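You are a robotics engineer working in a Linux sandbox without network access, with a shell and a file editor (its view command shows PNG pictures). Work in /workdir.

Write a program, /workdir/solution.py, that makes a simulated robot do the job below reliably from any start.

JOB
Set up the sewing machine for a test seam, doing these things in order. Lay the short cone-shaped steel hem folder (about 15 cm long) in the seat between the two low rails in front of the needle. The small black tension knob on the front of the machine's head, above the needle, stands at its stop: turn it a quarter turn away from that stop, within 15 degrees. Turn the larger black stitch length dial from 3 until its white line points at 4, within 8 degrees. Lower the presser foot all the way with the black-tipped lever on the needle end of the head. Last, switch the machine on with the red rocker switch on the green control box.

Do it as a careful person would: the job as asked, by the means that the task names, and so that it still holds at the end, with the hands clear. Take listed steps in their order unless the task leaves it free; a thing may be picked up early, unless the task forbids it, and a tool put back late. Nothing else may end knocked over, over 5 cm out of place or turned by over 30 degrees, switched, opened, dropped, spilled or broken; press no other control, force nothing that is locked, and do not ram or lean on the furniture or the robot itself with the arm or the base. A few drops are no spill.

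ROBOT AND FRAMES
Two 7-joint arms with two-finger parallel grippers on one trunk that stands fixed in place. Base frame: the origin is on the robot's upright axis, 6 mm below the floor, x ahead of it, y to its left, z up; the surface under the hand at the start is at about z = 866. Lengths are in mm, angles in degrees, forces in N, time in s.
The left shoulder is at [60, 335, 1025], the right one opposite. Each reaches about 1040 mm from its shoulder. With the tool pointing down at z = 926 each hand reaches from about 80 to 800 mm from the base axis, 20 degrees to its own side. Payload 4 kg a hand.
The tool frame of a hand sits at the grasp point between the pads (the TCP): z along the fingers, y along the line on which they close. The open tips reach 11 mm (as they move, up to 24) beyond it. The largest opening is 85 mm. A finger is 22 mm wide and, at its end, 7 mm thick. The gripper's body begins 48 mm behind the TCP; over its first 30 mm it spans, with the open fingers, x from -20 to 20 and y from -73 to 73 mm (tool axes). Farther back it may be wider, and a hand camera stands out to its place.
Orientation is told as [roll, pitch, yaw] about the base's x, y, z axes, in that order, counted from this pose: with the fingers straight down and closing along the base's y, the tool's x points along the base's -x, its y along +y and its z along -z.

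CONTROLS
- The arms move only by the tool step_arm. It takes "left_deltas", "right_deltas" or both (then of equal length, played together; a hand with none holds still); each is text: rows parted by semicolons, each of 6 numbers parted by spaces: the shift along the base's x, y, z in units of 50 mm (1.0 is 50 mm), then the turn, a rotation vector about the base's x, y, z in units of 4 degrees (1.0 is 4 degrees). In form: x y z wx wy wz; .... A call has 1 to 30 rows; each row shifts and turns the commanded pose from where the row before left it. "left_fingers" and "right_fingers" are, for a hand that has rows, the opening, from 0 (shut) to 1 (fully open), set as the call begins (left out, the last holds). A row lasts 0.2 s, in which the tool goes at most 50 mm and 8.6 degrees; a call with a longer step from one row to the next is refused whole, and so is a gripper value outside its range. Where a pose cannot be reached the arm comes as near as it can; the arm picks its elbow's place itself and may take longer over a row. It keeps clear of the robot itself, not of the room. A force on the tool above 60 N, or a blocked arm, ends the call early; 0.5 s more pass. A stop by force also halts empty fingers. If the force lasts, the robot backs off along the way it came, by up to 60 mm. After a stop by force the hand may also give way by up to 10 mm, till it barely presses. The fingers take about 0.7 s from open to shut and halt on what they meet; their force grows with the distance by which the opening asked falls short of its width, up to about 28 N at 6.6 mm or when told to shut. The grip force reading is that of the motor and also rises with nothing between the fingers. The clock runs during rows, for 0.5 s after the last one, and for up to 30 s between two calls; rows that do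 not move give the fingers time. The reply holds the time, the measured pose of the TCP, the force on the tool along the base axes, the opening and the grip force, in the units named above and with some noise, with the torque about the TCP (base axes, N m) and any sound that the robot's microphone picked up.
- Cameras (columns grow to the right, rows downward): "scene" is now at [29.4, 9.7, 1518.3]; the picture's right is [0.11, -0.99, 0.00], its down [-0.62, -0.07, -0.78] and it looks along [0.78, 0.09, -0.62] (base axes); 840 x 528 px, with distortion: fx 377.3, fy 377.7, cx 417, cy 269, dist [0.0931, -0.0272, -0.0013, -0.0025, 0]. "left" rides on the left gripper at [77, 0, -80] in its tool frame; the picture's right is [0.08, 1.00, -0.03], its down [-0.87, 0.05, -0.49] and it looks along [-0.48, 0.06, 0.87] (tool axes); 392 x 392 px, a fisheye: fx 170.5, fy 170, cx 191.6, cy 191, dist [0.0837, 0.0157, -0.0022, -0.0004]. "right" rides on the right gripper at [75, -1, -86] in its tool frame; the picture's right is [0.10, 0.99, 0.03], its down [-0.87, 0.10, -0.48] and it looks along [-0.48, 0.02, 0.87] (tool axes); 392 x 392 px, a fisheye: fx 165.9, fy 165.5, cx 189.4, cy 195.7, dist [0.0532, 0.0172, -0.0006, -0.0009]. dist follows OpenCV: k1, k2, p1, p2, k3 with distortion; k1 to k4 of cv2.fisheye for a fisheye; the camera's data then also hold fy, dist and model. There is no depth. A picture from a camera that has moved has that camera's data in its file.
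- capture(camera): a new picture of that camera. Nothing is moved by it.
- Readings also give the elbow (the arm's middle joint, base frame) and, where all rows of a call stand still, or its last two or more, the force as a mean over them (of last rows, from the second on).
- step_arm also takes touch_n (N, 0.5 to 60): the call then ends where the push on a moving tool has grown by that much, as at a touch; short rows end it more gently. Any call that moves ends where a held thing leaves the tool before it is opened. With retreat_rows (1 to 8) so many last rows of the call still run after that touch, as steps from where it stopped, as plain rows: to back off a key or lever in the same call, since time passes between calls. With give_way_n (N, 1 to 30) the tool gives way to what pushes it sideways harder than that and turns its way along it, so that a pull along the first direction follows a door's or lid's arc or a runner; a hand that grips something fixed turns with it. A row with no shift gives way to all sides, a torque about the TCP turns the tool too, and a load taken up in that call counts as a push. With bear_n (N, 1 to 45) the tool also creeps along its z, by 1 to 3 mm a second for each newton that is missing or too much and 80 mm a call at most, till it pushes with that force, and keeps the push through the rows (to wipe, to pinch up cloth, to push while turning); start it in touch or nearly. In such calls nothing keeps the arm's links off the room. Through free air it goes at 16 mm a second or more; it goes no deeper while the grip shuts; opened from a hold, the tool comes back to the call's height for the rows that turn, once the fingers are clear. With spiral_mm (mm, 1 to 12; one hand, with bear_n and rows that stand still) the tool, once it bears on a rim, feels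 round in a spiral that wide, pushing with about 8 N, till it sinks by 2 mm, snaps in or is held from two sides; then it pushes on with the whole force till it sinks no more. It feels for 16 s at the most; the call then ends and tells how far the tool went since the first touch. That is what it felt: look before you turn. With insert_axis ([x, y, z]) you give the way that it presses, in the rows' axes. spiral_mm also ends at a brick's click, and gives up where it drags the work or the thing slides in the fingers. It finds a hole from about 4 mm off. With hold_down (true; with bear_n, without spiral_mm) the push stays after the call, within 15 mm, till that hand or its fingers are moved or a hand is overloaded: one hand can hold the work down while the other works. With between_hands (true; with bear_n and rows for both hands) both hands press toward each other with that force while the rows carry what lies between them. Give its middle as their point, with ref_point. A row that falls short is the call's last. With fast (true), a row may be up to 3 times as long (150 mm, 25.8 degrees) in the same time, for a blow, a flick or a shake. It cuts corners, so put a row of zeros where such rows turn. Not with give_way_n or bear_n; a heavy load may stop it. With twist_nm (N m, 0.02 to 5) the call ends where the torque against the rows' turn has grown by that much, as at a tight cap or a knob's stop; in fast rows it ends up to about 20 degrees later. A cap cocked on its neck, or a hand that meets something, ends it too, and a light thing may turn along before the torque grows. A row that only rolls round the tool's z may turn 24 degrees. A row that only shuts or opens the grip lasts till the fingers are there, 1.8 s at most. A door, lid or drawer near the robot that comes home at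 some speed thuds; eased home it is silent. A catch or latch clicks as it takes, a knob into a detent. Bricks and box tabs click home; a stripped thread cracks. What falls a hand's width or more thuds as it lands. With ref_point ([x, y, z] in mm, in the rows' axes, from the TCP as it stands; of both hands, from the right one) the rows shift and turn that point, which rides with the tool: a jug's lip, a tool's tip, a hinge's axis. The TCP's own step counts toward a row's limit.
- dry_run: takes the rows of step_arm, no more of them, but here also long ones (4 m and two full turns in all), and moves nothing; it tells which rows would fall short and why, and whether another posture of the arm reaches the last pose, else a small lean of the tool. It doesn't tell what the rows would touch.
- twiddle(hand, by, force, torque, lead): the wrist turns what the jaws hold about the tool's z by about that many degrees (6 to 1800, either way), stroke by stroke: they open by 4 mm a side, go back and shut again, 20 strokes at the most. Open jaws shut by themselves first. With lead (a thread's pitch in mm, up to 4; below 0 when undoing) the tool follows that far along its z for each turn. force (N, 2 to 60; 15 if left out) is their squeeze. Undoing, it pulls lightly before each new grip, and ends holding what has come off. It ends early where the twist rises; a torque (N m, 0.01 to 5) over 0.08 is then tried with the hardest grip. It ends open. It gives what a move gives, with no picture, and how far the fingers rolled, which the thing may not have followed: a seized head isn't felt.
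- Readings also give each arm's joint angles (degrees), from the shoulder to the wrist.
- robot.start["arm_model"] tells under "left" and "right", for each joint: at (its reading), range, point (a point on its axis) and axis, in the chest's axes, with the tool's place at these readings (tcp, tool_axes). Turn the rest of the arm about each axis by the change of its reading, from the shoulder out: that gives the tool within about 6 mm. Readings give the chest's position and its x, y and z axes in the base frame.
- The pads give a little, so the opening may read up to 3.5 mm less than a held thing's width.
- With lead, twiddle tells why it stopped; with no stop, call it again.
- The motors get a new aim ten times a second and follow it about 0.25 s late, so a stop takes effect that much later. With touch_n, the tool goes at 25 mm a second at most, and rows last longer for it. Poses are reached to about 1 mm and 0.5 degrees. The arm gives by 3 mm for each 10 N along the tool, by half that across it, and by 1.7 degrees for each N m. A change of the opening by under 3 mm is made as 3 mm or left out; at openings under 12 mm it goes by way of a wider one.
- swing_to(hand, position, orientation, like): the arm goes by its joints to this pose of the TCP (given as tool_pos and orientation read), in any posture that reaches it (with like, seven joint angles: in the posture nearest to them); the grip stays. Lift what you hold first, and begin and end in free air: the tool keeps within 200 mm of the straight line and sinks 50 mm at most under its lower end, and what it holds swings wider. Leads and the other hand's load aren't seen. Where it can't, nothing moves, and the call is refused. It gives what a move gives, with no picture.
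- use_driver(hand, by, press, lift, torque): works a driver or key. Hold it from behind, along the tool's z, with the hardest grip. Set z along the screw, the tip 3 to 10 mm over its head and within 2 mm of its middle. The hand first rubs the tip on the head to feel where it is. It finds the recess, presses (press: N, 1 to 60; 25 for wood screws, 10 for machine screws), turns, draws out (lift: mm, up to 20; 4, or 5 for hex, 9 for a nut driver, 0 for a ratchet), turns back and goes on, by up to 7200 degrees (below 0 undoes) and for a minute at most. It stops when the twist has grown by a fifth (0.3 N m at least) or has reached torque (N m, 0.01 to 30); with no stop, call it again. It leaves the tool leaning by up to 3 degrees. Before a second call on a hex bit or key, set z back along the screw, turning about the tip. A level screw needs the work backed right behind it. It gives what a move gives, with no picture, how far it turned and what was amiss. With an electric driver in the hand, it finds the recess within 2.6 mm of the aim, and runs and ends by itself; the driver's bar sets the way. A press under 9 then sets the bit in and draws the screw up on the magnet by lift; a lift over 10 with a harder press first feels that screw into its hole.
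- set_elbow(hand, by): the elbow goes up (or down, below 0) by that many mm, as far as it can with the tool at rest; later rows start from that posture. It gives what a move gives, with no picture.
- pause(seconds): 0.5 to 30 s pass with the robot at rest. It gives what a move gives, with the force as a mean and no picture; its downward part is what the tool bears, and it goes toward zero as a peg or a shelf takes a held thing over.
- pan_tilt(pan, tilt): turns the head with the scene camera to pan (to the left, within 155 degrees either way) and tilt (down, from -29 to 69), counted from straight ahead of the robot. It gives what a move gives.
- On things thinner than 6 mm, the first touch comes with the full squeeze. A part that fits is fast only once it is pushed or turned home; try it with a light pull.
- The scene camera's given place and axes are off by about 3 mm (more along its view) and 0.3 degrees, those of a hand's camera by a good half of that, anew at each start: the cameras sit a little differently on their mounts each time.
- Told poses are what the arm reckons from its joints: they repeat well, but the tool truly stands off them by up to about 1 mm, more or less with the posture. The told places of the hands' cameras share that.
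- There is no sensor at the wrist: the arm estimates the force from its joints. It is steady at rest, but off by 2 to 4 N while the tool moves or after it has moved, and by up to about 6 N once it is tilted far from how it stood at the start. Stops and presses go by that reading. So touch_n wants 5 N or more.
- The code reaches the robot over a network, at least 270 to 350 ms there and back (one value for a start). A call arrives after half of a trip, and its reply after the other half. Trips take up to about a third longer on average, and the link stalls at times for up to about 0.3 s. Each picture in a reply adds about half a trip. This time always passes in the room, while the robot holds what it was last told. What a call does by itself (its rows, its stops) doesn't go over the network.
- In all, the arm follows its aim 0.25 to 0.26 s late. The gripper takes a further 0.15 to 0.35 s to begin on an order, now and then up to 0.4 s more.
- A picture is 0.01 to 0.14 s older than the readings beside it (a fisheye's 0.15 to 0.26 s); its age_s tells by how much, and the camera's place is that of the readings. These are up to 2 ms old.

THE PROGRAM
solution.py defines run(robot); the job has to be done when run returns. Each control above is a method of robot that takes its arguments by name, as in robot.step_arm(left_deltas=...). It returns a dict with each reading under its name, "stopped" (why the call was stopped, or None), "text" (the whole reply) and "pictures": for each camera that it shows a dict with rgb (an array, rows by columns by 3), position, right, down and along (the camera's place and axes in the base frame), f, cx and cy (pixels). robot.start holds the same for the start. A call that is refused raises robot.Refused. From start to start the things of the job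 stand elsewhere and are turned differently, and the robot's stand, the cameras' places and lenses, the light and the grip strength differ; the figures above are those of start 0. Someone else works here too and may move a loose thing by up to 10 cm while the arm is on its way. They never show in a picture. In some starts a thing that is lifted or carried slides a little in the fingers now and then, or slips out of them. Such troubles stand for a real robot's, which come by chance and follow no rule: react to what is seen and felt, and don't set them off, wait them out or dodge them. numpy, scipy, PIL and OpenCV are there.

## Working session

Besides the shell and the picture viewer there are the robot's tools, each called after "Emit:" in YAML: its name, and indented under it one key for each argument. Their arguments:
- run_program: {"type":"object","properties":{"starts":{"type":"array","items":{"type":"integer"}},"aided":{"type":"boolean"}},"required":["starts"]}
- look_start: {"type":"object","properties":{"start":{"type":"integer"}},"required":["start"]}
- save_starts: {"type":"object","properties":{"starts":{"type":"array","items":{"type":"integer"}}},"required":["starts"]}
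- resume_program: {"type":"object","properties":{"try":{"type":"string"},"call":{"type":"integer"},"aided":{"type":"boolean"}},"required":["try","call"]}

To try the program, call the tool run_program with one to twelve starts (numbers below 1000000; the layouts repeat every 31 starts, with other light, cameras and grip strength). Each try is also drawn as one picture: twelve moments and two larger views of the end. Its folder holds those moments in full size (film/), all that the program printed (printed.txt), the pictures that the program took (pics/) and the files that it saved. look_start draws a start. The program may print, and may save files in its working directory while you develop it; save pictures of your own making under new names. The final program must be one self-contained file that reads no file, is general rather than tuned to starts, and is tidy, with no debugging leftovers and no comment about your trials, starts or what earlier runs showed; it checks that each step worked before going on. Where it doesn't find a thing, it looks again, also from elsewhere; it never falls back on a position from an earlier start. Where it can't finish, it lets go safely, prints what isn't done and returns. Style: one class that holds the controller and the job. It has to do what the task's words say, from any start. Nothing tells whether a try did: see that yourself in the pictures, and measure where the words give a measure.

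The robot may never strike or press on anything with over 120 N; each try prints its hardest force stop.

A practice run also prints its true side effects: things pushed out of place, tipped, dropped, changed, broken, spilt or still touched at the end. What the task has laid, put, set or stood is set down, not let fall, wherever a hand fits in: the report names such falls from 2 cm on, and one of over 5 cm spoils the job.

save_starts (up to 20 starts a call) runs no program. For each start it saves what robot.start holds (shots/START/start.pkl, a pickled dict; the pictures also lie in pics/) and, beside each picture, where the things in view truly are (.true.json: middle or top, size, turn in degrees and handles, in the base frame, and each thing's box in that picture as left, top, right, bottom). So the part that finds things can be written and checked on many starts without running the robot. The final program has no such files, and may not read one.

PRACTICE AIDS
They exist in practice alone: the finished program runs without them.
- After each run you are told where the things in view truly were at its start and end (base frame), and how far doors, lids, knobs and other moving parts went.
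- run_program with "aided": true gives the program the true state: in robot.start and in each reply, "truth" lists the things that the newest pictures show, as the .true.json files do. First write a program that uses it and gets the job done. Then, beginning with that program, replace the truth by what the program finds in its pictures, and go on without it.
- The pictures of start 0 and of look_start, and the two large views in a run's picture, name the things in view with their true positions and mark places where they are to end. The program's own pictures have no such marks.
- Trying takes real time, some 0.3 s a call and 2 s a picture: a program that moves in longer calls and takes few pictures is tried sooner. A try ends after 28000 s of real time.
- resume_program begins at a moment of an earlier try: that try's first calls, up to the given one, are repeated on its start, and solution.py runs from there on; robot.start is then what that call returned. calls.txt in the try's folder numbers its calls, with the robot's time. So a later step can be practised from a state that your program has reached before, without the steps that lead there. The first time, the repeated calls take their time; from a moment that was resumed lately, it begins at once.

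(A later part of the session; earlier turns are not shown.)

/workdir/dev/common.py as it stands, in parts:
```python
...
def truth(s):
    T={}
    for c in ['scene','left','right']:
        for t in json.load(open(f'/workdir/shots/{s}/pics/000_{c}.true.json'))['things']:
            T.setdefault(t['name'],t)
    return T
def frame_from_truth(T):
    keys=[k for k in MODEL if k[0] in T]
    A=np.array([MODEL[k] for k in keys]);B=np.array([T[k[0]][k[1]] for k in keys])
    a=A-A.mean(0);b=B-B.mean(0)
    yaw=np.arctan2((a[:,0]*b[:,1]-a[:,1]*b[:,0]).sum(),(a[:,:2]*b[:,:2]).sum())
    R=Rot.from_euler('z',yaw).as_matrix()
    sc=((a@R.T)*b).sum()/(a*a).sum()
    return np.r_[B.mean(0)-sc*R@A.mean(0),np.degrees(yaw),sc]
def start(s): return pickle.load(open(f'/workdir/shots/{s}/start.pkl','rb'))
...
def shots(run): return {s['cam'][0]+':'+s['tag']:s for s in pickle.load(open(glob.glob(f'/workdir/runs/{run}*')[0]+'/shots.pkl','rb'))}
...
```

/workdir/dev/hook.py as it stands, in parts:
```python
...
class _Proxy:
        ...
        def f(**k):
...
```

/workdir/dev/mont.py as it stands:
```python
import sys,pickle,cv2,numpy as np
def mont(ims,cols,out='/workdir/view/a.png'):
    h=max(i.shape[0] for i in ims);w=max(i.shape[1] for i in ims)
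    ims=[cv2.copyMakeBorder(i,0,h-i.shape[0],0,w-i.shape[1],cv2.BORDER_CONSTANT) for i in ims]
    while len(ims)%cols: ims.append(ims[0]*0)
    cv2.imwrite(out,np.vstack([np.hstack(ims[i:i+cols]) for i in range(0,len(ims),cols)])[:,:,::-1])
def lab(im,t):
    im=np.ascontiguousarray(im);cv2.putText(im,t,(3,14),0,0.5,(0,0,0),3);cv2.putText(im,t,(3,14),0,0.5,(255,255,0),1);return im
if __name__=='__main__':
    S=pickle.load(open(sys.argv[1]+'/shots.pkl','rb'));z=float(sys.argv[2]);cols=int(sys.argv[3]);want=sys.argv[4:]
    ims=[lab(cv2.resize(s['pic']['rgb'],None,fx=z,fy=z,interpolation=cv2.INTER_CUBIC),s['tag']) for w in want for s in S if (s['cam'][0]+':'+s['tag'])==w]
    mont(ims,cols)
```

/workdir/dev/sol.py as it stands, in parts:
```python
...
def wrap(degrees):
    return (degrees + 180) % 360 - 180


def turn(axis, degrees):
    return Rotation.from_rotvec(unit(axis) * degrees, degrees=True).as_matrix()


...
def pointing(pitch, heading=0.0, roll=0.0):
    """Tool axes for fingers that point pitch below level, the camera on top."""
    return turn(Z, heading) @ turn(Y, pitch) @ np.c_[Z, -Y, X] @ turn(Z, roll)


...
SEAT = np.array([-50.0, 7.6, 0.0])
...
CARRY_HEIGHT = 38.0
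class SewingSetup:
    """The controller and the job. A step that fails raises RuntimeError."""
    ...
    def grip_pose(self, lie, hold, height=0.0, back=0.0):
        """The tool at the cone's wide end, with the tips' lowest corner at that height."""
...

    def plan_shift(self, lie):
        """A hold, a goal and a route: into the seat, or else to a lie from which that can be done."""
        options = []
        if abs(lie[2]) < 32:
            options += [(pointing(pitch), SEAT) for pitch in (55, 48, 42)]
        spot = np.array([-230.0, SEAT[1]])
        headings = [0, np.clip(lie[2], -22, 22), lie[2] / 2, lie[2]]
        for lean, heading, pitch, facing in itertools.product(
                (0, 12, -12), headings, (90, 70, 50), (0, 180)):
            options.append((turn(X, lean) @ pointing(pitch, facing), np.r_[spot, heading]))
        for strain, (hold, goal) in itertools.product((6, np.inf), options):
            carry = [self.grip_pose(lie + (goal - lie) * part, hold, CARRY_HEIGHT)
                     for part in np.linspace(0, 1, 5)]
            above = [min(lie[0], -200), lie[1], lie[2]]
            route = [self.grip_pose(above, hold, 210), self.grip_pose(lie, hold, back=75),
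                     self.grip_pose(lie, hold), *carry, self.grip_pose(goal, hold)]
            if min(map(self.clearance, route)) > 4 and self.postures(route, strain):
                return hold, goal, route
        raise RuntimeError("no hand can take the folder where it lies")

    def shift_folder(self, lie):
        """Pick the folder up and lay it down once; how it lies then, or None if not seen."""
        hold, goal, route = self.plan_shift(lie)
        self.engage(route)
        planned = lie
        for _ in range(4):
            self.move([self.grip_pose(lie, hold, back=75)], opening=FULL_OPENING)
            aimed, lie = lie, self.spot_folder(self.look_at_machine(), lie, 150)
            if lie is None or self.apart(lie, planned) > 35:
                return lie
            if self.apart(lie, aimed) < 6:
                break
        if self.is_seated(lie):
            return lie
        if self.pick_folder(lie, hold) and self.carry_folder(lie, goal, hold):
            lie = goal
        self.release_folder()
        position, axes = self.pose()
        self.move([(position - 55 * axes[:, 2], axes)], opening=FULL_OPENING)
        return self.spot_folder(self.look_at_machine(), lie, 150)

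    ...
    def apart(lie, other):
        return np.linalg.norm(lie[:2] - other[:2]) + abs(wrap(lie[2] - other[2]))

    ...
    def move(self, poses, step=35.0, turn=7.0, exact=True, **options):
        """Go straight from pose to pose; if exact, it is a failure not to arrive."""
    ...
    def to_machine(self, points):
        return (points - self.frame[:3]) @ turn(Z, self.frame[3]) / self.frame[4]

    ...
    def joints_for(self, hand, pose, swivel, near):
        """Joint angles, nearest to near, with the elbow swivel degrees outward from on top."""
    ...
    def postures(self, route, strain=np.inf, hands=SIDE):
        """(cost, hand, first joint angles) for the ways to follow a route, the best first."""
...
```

```bash
cd /workdir/dev && cat > v1.py <<'EOF'
from common import *
S=pickle.load(open('../runs/006_start1/shots.pkl','rb'))
for i,s in enumerate(S): print(i,s['cam'],s['tag'],s['T'].get('short hem folder',{}).get('centre'))
print(S[0]['T'].keys()); print(S[0]['T']['short hem folder'])
ims=[lab(cv2.resize(s['pic']['rgb'],None,fx=1.2,fy=1.2,interpolation=cv2.INTER_CUBIC),str(i)) for i,s in enumerate(S) if s['cam']!='scene' and i<26][:20:2]
mont(ims[:8],4)
EOF
python3 v1.py
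```

```text
0 scene find_machine/head_views [303.0, -464.0, 918.0]
1 right find_machine [303.0, -464.0, 918.0]
2 right find_machine [303.0, -464.0, 918.0]
3 right find_machine [303.0, -464.0, 918.0]
4 scene  [303.0, -464.0, 918.0]
5 right shift_folder/look_at_machine [303.0, -464.0, 918.0]
6 right shift_folder/pick_folder/still_holds [306.0, -471.0, 918.0]
7 right shift_folder/carry_folder/still_holds [306.0, -471.0, 918.0]
8 right shift_folder/look_at_machine [306.0, -471.0, 918.0]
9 right shift_folder/look_at_machine [306.0, -471.0, 918.0]
10 right shift_folder/pick_folder/still_holds [305.0, -472.0, 956.0]
11 right shift_folder/carry_folder/still_holds [512.0, -528.0, 955.0]
12 right shift_folder/look_at_machine [512.0, -529.0, 918.0]
13 right shift_folder/look_at_machine [512.0, -529.0, 918.0]
14 right shift_folder/pick_folder/still_holds [512.0, -529.0, 955.0]
15 right shift_folder/carry_folder/still_holds [522.0, -549.0, 918.0]
16 right shift_folder/look_at_machine [522.0, -549.0, 918.0]
17 right shift_folder/look_at_machine [522.0, -549.0, 918.0]
18 right shift_folder/pick_folder/still_holds [522.0, -549.0, 956.0]
19 right shift_folder/carry_folder/still_holds [511.0, -527.0, 955.0]
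20 right shift_folder/look_at_machine [511.0, -527.0, 918.0]
21 right shift_folder/look_at_machine [511.0, -527.0, 918.0]
22 right shift_folder/pick_folder/still_holds [511.0, -527.0, 955.0]
23 right shift_folder/carry_folder/still_holds [528.0, -547.0, 918.0]
24 right shift_folder/look_at_machine [528.0, -547.0, 918.0]
25 right shift_folder/look_at_machine [528.0, -547.0, 918.0]
26 right shift_folder/pick_folder/still_holds [529.0, -546.0, 956.0]
27 right shift_folder/carry_folder/still_holds [638.0, -668.0, 955.0]
28 right shift_folder/look_at_machine [638.0, -668.0, 920.0]
29 right turn_knob/face_control/look_at_machine [638.0, -668.0, 920.0]
30 right turn_knob/face_control/look_at_machine [638.0, -668.0, 920.0]
31 right turn_knob/face_control/look_at_machine [638.0, -668.0, 920.0]
32 right set_dial/face_control/look_at_machine [638.0, -668.0, 920.0]
33 right set_dial/face_control/look_at_machine [638.0, -668.0, 920.0]
34 right set_dial/face_control/look_at_machine [638.0, -668.0, 920.0]
35 right set_dial/look_at_machine [638.0, -668.0, 920.0]
36 right lower_foot/look_at_machine [638.0, -668.0, 920.0]
37 right lower_foot/look_at_machine [638.0, -668.0, 920.0]
38 right switch_on/look_at_machine [638.0, -668.0, 920.0]
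39 right switch_on/look_at_machine [638.0, -668.0, 920.0]
40 right switch_on [638.0, -668.0, 920.0]
dict_keys(['short hem folder', 'folder seat', 'thread tension knob', 'stitch length dial', 'presser foot lever', 'power switch', 'flat screwdriver', 'oil bottle'])
{'name': 'short hem folder', 'centre': [303.0, -464.0, 918.0], 'size': [153.0, 52.0, 20.0], 'yaw': -49.0, 'tilt': 0, 'foot_top_z': [908.0, 928.0]}
```

View /workdir/view/a.png

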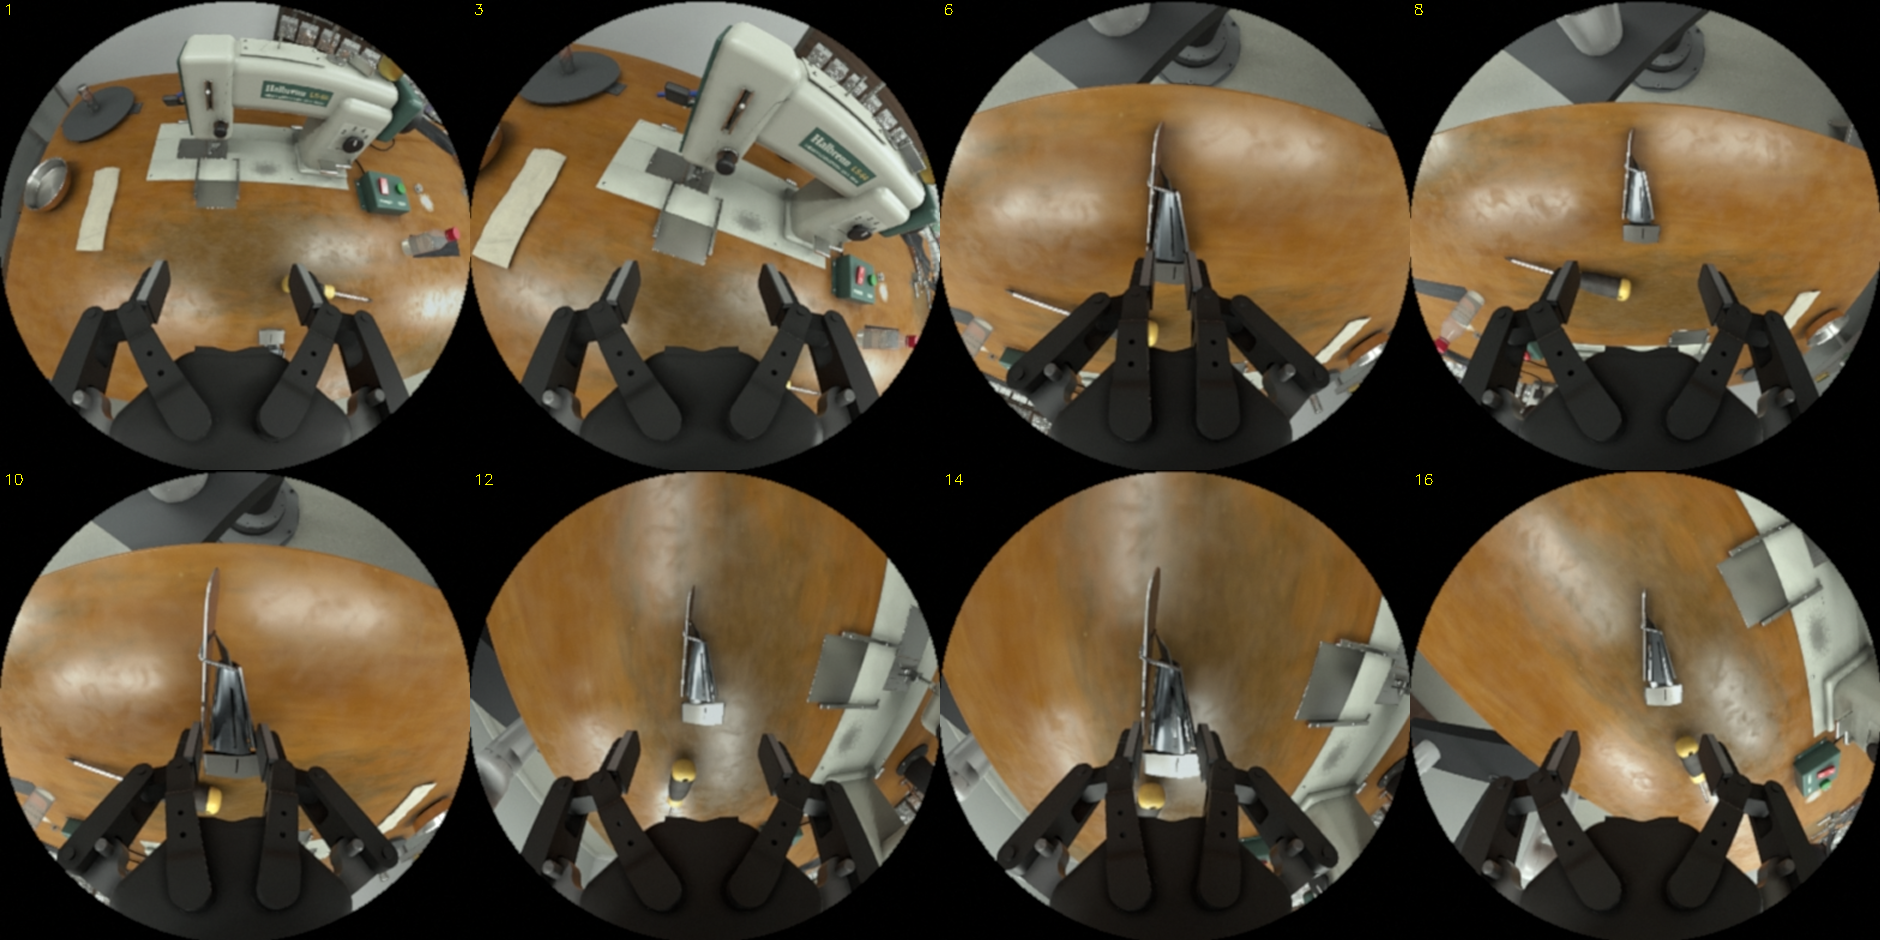

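View /workdir/start0/pics/000_scene.png

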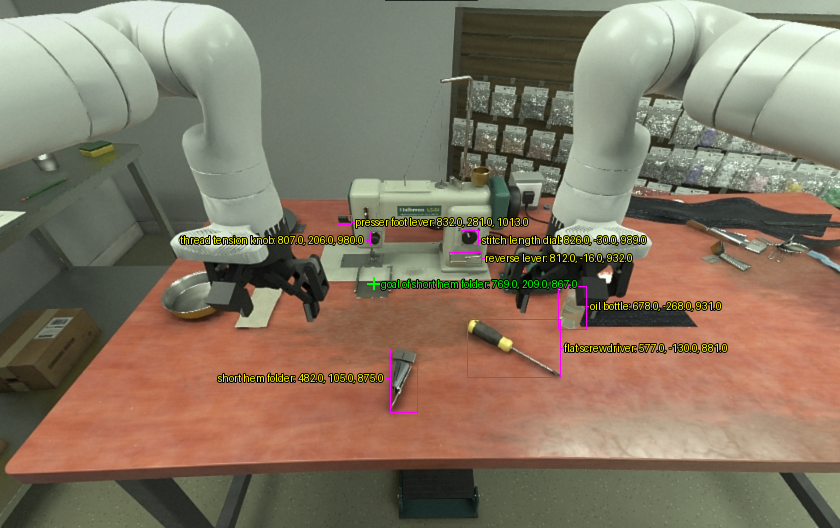

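```bash
cd /workdir/dev && cat > fake.py <<'EOF'
from common import *
import importlib,sol
from sol import *
class Fake:
    class Refused(Exception): pass
    def __init__(s,n): s.start=start(n)
def job(n):
    j=sol.SewingSetup(Fake(n));T=truth(n);j.frame=frame_from_truth(T);return j,T
def lie_of(j,f): return np.r_[j.to_machine(np.array(f['centre']))[:2],wrap(f['yaw']+180-j.frame[3])]
if __name__=='__main__':
    j,T=job(0);print(j.arms)
    for n in range(40):
        j,T=job(n)
        g=lambda k: lie_of(j,T[k]).round() if k in T else None
        print(n,'robot',j.to_machine(np.zeros(3))[:2].round(),'hd %.0f s %.2f'%(j.frame[3],j.frame[4]),'folder',g('short hem folder'),'drv',g('flat screwdriver'),'oil',j.to_machine(np.array(T['oil bottle']['centre']))[:2].round() if 'oil bottle' in T else None)
    print(T['folder seat'])
EOF
python3 fake.py
```

```text
{'left': {'shoulder': array([  60.2,  335.4, 1024.8]), 'lengths': array([420.8, 314.5, 309.5]), 'signs': array([-1.,  1.,  1.,  1.,  1.,  1.,  1.]), 'tool': array([[-1.,  0.,  0.],
       [-0., -1., -0.],
       [ 0., -0.,  1.]]), 'range': array([[-175.,  175.],
       [-126.,  126.],
       [-175.,  175.],
       [   2.,  145.],
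       [-175.,  175.],
       [-117.,  117.],
       [-175.,  175.]])}, 'right': {'shoulder': array([  60.3, -335.4, 1024.8]), 'lengths': array([420.8, 314.5, 309.5]), 'signs': array([ 1.,  1., -1.,  1., -1.,  1., -1.]), 'tool': array([[-1.,  0.,  0.],
       [-0., -1., -0.],
       [ 0., -0.,  1.]]), 'range': array([[-175.,  175.],
       [-126.,  126.],
       [-175.,  175.],
       [   2.,  145.],
       [-175.,  175.],
       [-117.,  117.],
       [-175.,  175.]])}}
0 robot [-834. -107.] hd 7 s 1.00 folder [-343.  -61.  164.] drv [-277. -306.   52.] oil [-193. -455.]
1 robot [-924.  -21.] hd -48 s 1.06 folder [-406. -100.  179.] drv [-273. -222.   77.] oil None
2 robot [-777.  -75.] hd 2 s 1.06 folder [-183.  -57. -124.] drv [-217. -260.  150.] oil None
3 robot [-800. -123.] hd 3 s 1.06 folder [-391.  -79.  134.] drv [-251. -324.   90.] oil None
4 robot [-732. -205.] hd -0 s 0.99 folder [-168.  -49.  117.] drv [-154. -278.  109.] oil [-189. -454.]
5 robot [-765. -163.] hd -2 s 1.00 folder [-393. -153.  -26.] drv [-224. -299.  117.] oil None
6 robot [-751.  -69.] hd 6 s 0.98 folder [-337.  -27.  125.] drv [-304. -318.  104.] oil None
7 robot [-807. -321.] hd -6 s 1.00 folder [-291.  -69.   26.] drv [-203. -304.   55.] oil None
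8 robot [-786. -156.] hd -5 s 1.00 folder [-283.  -74.  150.] drv [-278. -288.   54.] oil [-248. -445.]
9 robot [-829. -179.] hd 5 s 1.00 folder [-132. -142. -137.] drv [-159. -325.  116.] oil None
10 robot [-746. -204.] hd -3 s 0.99 folder [-210.  -31.  122.] drv [-219. -306.  142.] oil [-275.  160.]
11 robot [-826.  -93.] hd 6 s 0.98 folder [-153.  -66.   57.] drv [-291. -228.  104.] oil None
12 robot [-729. -209.] hd 6 s 1.07 folder [-199.  -42. -174.] drv [-276. -324.  105.] oil [-190. -469.]
13 robot [-640.  208.] hd 0 s 1.00 folder [-271. -152.   12.] drv [-141. -225.   55.] oil [-182. -418.]
14 robot [-816. -209.] hd -5 s 0.97 folder [-329.  -69.  131.] drv [-187. -279.   97.] oil None
15 robot [-804.  -20.] hd -7 s 0.99 folder [-371. -120.  101.] drv [-307. -322.   79.] oil [-177. -516.]
16 robot [-719. -115.] hd -4 s 1.07 folder [-349. -156.  -97.] drv [-206. -342.  146.] oil None
17 robot [-677. -254.] hd -2 s 0.98 folder [-398.  -65.  168.] drv [-157. -368.  105.] oil [-105. -534.]
18 robot [-861. -179.] hd -6 s 1.00 folder [-385.  -43.   94.] drv [-287. -297.  114.] oil None
19 robot [-634.  -19.] hd -1 s 1.05 folder [-224.  -50.  -35.] drv [-115. -234.   55.] oil None
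20 robot [-871.  -30.] hd -4 s 1.01 folder [-321.  -25. -163.] drv [-252. -227.   83.] oil None
21 robot [-806. -132.] hd 4 s 1.00 folder [-398.  -18.  101.] drv [-141. -253.  101.] oil None
22 robot [-944.   -1.] hd 5 s 1.00 folder [-304. -126. -162.] drv None oil None
23 robot [-759. -112.] hd 4 s 1.04 folder [-268.  -49.  143.] drv [-267. -245.   45.] oil None
24 robot [-657.  -88.] hd 4 s 0.98 folder [-217.  -32. -150.] drv [-192. -299.  110.] oil [-105. -554.]
25 robot [-870.  -59.] hd 6 s 1.05 folder [-267.  -88.   87.] drv None oil [-267.  146.]
26 robot [-867. -314.] hd -1 s 0.99 folder [-114. -100.  -18.] drv [-251. -318.   91.] oil None
27 robot [-749.    8.] hd 3 s 1.06 folder [-406.  -55. -148.] drv [-212. -347.   95.] oil [-218.  162.]
28 robot [-815. -202.] hd -41 s 1.06 folder [-384. -138.  -36.] drv [-176. -225.   85.] oil None
29 robot [-951.   14.] hd 3 s 0.99 folder [-313. -165.  -55.] drv None oil None
30 robot [-641.  -87.] hd 3 s 1.07 folder [-340.  -87.   -2.] drv [-232. -248.  128.] oil None
31 robot [-834. -107.] hd 7 s 1.00 folder [-343.  -61.  164.] drv [-277. -306.   52.] oil [-193. -455.]
32 robot [-924.  -21.] hd -48 s 1.06 folder [-406. -100.  179.] drv [-273. -222.   77.] oil None
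33 robot [-777.  -75.] hd 2 s 1.06 folder [-183.  -56. -124.] drv [-217. -260.  150.] oil None
34 robot [-800. -123.] hd 3 s 1.06 folder [-391.  -79.  134.] drv [-251. -324.   90.] oil None
35 robot [-732. -205.] hd -0 s 0.99 folder [-168.  -49.  117.] drv [-154. -278.  109.] oil [-189. -454.]
36 robot [-765. -163.] hd -2 s 1.00 folder [-393. -153.  -26.] drv [-224. -299.  117.] oil None
37 robot [-751.  -69.] hd 6 s 0.98 folder [-337.  -27.  125.] drv [-304. -318.  104.] oil None
38 robot [-807. -321.] hd -6 s 1.00 folder [-291.  -69.   26.] drv [-203. -304.   55.] oil None
39 robot [-786. -156.] hd -5 s 1.00 folder [-283.  -74.  150.] drv [-278. -288.   54.] oil [-248. -445.]
{'name': 'folder seat', 'top': [752.0, 103.0, 861.0], 'size': [81.0, 119.0], 'yaw': -95.0}
```

```bash
cd /workdir/dev && python3 - <<'EOF'
s=open('sol.py').read()
a=s.index("    def plan_shift(self, lie):");b=s.index("    def shift_folder(self, lie):")
s=s[:a]+'''    def shift_options(self, lie):
        """Holds and goals, the best first: into the seat, or else lined up in front of it."""
        options = [(pointing(pitch), SEAT) for pitch in (55, 48, 42) if abs(lie[2]) < 32]
        spot = np.clip(self.to_machine(np.zeros(3))[0] + 600, -340, -200), -5.0
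        headings = 0, 360 * np.sign(lie[2]), np.clip(lie[2], -22, 22), lie[2] / 2, lie[2]
        for pitches, lean in itertools.product(((90, 70), (50,)), (0, 12, -12)):
            for heading, pitch, facing in itertools.product(headings, pitches, (0, 180)):
                options.append((turn(X, lean) @ pointing(pitch, facing), np.r_[spot, heading]))
        return [(hold, goal) for hold, goal in options if goal is SEAT or self.apart(lie, goal) > 40]

    def plan_shift(self, lie):
        """The hold, the goal and the route for the folder's next move."""
        for strain, (hold, goal) in itertools.product((4, np.inf), self.shift_options(lie)):
            above = [min(lie[0], -200), lie[1], lie[2]]
            route = [self.grip_pose(above, hold, 200), self.grip_pose(lie, hold, back=75),
                     self.grip_pose(lie, hold), *self.carry_route(lie, goal, hold),
                     self.grip_pose(goal, hold)]
            if min(map(self.clearance, route)) > 4 and self.postures(route, strain):
                return hold, goal, route
        raise RuntimeError("no hand can take the folder where it lies")

    def carry_route(self, lie, goal, hold):
        lie = np.r_[lie[:2], lie[2]]
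        return [self.grip_pose(lie + (goal - lie) * part, hold, CARRY_HEIGHT)
                for part in np.linspace(0, 1, 6)[1:]]

'''+s[b:]
open('sol.py','w').write(s)
EOF
cat > plantest.py <<'EOF'
from fake import *
import sys,time
rng=np.random.default_rng(int(sys.argv[1]))
mode=sys.argv[2]
class Stop(Exception): pass
def route_of(j,f):
    def eng(route): raise Stop(route)
    j.engage=eng
    try: f()
    except Stop as e: return e.args[0]
def show(p): return 'NONE' if not p else '%s%.1f'%(p[0][1][0],p[0][0])
for n in range(31):
    j,T=job(n);lie=lie_of(j,T['short hem folder']);j.twisted=0
    if mode=='rand':
        lie=lie+[rng.uniform(-70,70),rng.uniform(-70,70),0];lie[0]=min(lie[0],-110);lie[2]=rng.uniform(-180,180)
    out=[]
    t=time.time()
    l0=lie.round()
    for k in range(5):
        try: hold,goal,route=j.plan_shift(lie)
        except RuntimeError: out.append('FAIL');break
        p=j.postures(route);j.hand=p[0][1]
        out.append('[%s z%s f%d ->%d J5 %d]'%(show(p),hold[:2,2].round(1).tolist(),np.sign(hold[0,0]),goal[2],p[0][2][4]))
        lie=goal.copy();lie[2]=wrap(lie[2])
        if goal is sol.SEAT: break
    rest=''
    if mode!='rand':
        rest=[show(j.postures(route_of(j,f))) for f in (j.turn_knob,j.set_dial,j.lower_foot,j.switch_on)]
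    print(n,j.to_machine(np.zeros(3))[:2].round(),l0,' '.join(out),'%.1fs'%(time.time()-t),*rest)
EOF
python3 plantest.py 0 true
```

```text
0 [-834. -107.] [-343.  -61.  164.] [l3.6 z[0.0, 0.0] f1 ->0 J5 -156] [l1.1 z[0.6, 0.0] f1 ->0 J5 28] 0.4s l2.6 l1.0 l1.1 r1.2
1 [-924.  -21.] [-406. -100.  179.] [r2.7 z[-0.0, 0.0] f-1 ->360 J5 0] [r4.8 z[0.6, 0.0] f1 ->0 J5 31] 0.5s r3.0 r14.2 r0.9 r0.6
2 [-777.  -75.] [-183.  -57. -124.] [r2.7 z[-0.3, 0.0] f-1 ->-124 J5 -8] [l1.9 z[0.0, 0.2] f1 ->0 J5 10] [l0.6 z[0.6, 0.0] f1 ->0 J5 25] 0.3s l2.0 r1.9 l1.1 r1.2
3 [-800. -123.] [-391.  -79.  134.] [l4.2 z[0.0, 0.0] f1 ->0 J5 -157] [l0.7 z[0.6, 0.0] f1 ->0 J5 21] 0.2s l2.2 l1.2 l1.2 r1.3
4 [-732. -205.] [-168.  -49.  117.] [l3.5 z[0.0, 0.0] f1 ->0 J5 -156] [l3.9 z[0.6, 0.0] f1 ->0 J5 22] 0.2s r4.9 l1.1 l3.5 r1.3
5 [-765. -163.] [-393. -153.  -26.] [r3.2 z[0.6, 0.0] f1 ->0 J5 34] 0.1s r3.1 r1.7 l2.1 r0.5
6 [-751.  -69.] [-337.  -27.  125.] [r2.5 z[0.0, 0.0] f1 ->0 J5 0] [r1.5 z[0.6, 0.0] f1 ->0 J5 32] 0.2s r2.6 l2.5 l2.5 r0.5
7 [-807. -321.] [-291.  -69.   26.] [l2.1 z[0.6, 0.0] f1 ->0 J5 35] 0.1s l3.9 l1.1 l1.6 r1.2
8 [-786. -156.] [-283.  -74.  150.] [r3.7 z[0.0, 0.0] f1 ->0 J5 12] [r1.6 z[0.6, 0.0] f1 ->0 J5 31] 0.2s r2.6 r1.7 l1.8 r0.5
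9 [-829. -179.] [-132. -142. -137.] [l4.0 z[-0.3, 0.0] f-1 ->-360 J5 46] [l1.7 z[0.6, 0.0] f1 ->0 J5 21] 0.2s l4.0 l0.8 l1.4 r1.2
10 [-746. -204.] [-210.  -31.  122.] [l3.4 z[0.0, 0.0] f1 ->0 J5 -155] [l2.5 z[0.6, 0.0] f1 ->0 J5 42] 0.2s r4.5 l1.1 l1.9 r1.3
11 [-826.  -93.] [-153.  -66.   57.] [l1.8 z[0.0, 0.0] f1 ->0 J5 0] [l1.5 z[0.6, 0.0] f1 ->0 J5 32] 0.2s l3.1 l1.2 l1.2 r1.1
12 [-729. -209.] [-199.  -42. -174.] [l4.1 z[-0.0, 0.0] f-1 ->-360 J5 11] [l2.1 z[0.6, 0.0] f1 ->0 J5 15] 0.2s r7.1 l0.9 l1.4 r1.3
13 [-640.  208.] [-271. -152.   12.] [r2.8 z[0.0, 0.0] f1 ->0 J5 0] [l3.6 z[0.6, 0.0] f1 ->0 J5 34] 0.3s l4.5 NONE l1.6 r1.4
14 [-816. -209.] [-329.  -69.  131.] [l3.3 z[0.0, 0.0] f1 ->0 J5 -144] [l1.5 z[0.6, 0.0] f1 ->0 J5 20] 0.2s l3.4 l1.1 l1.1 r1.2
15 [-804.  -20.] [-371. -120.  101.] [r1.6 z[0.0, 0.0] f1 ->0 J5 0] [r0.7 z[0.6, 0.0] f1 ->0 J5 32] 0.4s r2.1 l6.0 r0.7 r0.5
16 [-719. -115.] [-349. -156.  -97.] [l2.9 z[0.0, 0.0] f1 ->0 J5 0] [l0.7 z[0.6, 0.0] f1 ->0 J5 23] 0.2s l2.3 l2.2 l1.2 r1.3
17 [-677. -254.] [-398.  -65.  168.] [l4.8 z[0.0, 0.0] f1 ->0 J5 -153] [r5.1 z[0.6, 0.0] f1 ->0 J5 33] 0.2s r5.2 r1.5 NONE r0.7
18 [-861. -179.] [-385.  -43.   94.] [l3.4 z[0.0, 0.0] f1 ->0 J5 -144] [l1.0 z[0.6, 0.0] f1 ->0 J5 20] 0.3s l2.0 l1.4 l1.2 r1.1
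19 [-634.  -19.] [-224.  -50.  -35.] [r1.8 z[0.0, 0.0] f1 ->0 J5 0] [r0.8 z[0.6, 0.0] f1 ->0 J5 33] 0.4s r2.2 l4.8 r1.2 r0.8
20 [-871.  -30.] [-321.  -25. -163.] [r4.6 z[0.0, 0.0] f1 ->0 J5 -154] [r0.6 z[0.6, 0.0] f1 ->0 J5 31] 0.4s r1.8 r1.6 r1.2 r0.4
21 [-806. -132.] [-398.  -18.  101.] [l3.4 z[0.0, 0.0] f1 ->0 J5 -148] [l1.2 z[0.6, 0.0] f1 ->0 J5 26] 0.5s l3.2 l1.1 l1.2 r1.1
22 [-944.   -1.] [-304. -126. -162.] [r1.4 z[-0.3, 0.0] f-1 ->-80 J5 0] [l3.8 z[0.0, 0.0] f1 ->0 J5 0] [l0.8 z[0.6, 0.0] f1 ->0 J5 30] 0.4s l1.7 r1.4 l1.0 r1.5
23 [-759. -112.] [-268.  -49.  143.] [l3.1 z[-0.0, 0.0] f-1 ->0 J5 11] [l0.9 z[0.6, 0.0] f1 ->0 J5 25] 0.2s l2.8 l1.3 l1.5 r1.2
24 [-657.  -88.] [-217.  -32. -150.] [l2.1 z[0.0, 0.0] f1 ->0 J5 23] [r2.3 z[0.6, 0.0] f1 ->0 J5 35] 0.2s r2.7 l2.6 r2.7 r0.9
25 [-870.  -59.] [-267.  -88.   87.] [l3.1 z[-0.3, 0.0] f-1 ->22 J5 -4] [l0.6 z[0.6, 0.0] f1 ->0 J5 33] 0.2s l1.8 r1.4 l1.0 r3.4
26 [-867. -314.] [-114. -100.  -18.] [l1.1 z[0.6, 0.0] f1 ->0 J5 -9] 0.2s l2.8 l0.9 l1.6 r1.3
27 [-749.    8.] [-406.  -55. -148.] [l2.2 z[0.0, 0.0] f1 ->0 J5 11] [l0.6 z[0.6, 0.0] f1 ->0 J5 29] 0.3s l1.9 r3.3 l0.9 r1.2
28 [-815. -202.] [-384. -138.  -36.] [r4.1 z[0.0, 0.0] f1 ->0 J5 -152] [r0.7 z[0.6, 0.0] f1 ->0 J5 34] 0.3s r1.9 NONE r0.7 r0.8
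29 [-951.   14.] [-313. -165.  -55.] [r2.3 z[0.0, 0.0] f1 ->0 J5 0] [l1.5 z[0.6, 0.0] f1 ->0 J5 32] 0.2s l1.7 r1.6 l1.0 r2.1
30 [-641.  -87.] [-340.  -87.   -2.] [l2.1 z[0.6, 0.0] f1 ->0 J5 35] 0.2s r3.3 l2.0 l2.8 r1.4
```

```bash
cd /workdir/dev && cat > p2.py <<'EOF'
from fake import *
class Stop(Exception): pass
def route_of(j,f):
    def eng(route): raise Stop(route)
    j.engage=eng;j.twisted=0
    try: f()
    except Stop as e: return e.args[0]
def dump(j,route,hands=('left','right')):
    for hand in hands:
        for sw in (0,45):
            q=np.array([0,30,0,90,0,0,0.]);o=[]
            for p in route:
                r=j.joints_for(hand,p,sw,q)
                if r is not None:q=r
                o.append(None if r is None else r.round().astype(int).tolist())
            print(hand[0],sw,*[str(x).replace(' ','') for x in o])
if __name__=='__main__':
  for n,f in((13,'set_dial'),(28,'set_dial'),(17,'lower_foot'),(12,'turn_knob')):
    j,T=job(n);print(n,f);r=route_of(j,getattr(j,f));dump(j,[r[0],r[1],r[2],r[-1]])
EOF
python3 p2.py
```

```text
13 set_dial
l 0 None None None None
l 45 None None None None
r 0 [-47,17,0,158,47,-87,-24] [-30,53,0,149,33,-109,-8] [-30,53,0,149,33,-109,32] [-25,50,0,142,26,-101,-15]
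r 45 [-97,38,-80,158,18,-64,12] [-65,67,-49,149,28,-86,30] [-65,67,-49,149,28,-86,70] [-61,65,-51,142,24,-81,26]
28 set_dial
l 0 [72,56,0,50,-65,-34,81] [68,80,0,21,-70,-29,88] [68,80,0,21,-70,-29,48] None
l 45 [55,63,-51,50,-39,-51,100] [62,83,-45,21,-35,-36,98] [62,83,-45,21,-35,-36,58] None
r 0 [13,7,0,142,-59,-73,6] [-1,38,0,140,-40,-89,-19] [-1,38,0,140,-40,-89,21] [-6,39,0,134,-35,-84,-16]
r 45 [-51,36,-93,142,-61,-112,29] [-41,56,-59,140,-33,-117,18] [-41,56,-59,140,-33,-117,58] [-46,56,-58,134,-27,-108,23]
17 lower_foot
l 0 [6,-10,0,131,-69,-3,67] [5,20,0,141,-4,-41,1] [5,17,0,117,-8,-14,6] [5,26,0,125,-4,-31,2]
l 45 [96,-32,56,131,-85,-48,90] [134,-42,104,141,-43,-60,56] [132,-39,100,117,-63,-44,82] [138,-46,110,125,-44,-51,65]
r 0 [73,60,0,22,58,82,-76] [69,66,0,37,63,68,-93] None [63,76,0,13,57,69,-76]
r 45 [66,63,-48,22,102,91,-78] [58,71,-48,37,105,84,-95] None [59,78,-46,13,102,75,-77]
12 turn_knob
l 0 [19,6,0,137,-30,-57,62] [12,38,0,132,-19,-81,48] [12,38,0,132,-19,-81,-42] [10,40,0,125,-17,-75,49]
l 45 [-47,35,-95,137,-42,-85,100] [-27,55,-59,132,-16,-95,91] [-27,55,-59,132,-16,-95,1] [-28,56,-58,125,-14,-87,92]
r 0 [69,51,0,56,-81,-65,25] [63,68,0,49,-74,-61,14] [63,68,0,49,-74,-61,104] [60,72,0,38,-76,-56,21]
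r 45 [50,59,-53,56,-46,-86,36] [48,74,-47,49,-38,-78,27] [48,74,-47,49,-38,-78,117] [48,77,-46,38,-38,-70,31]
```

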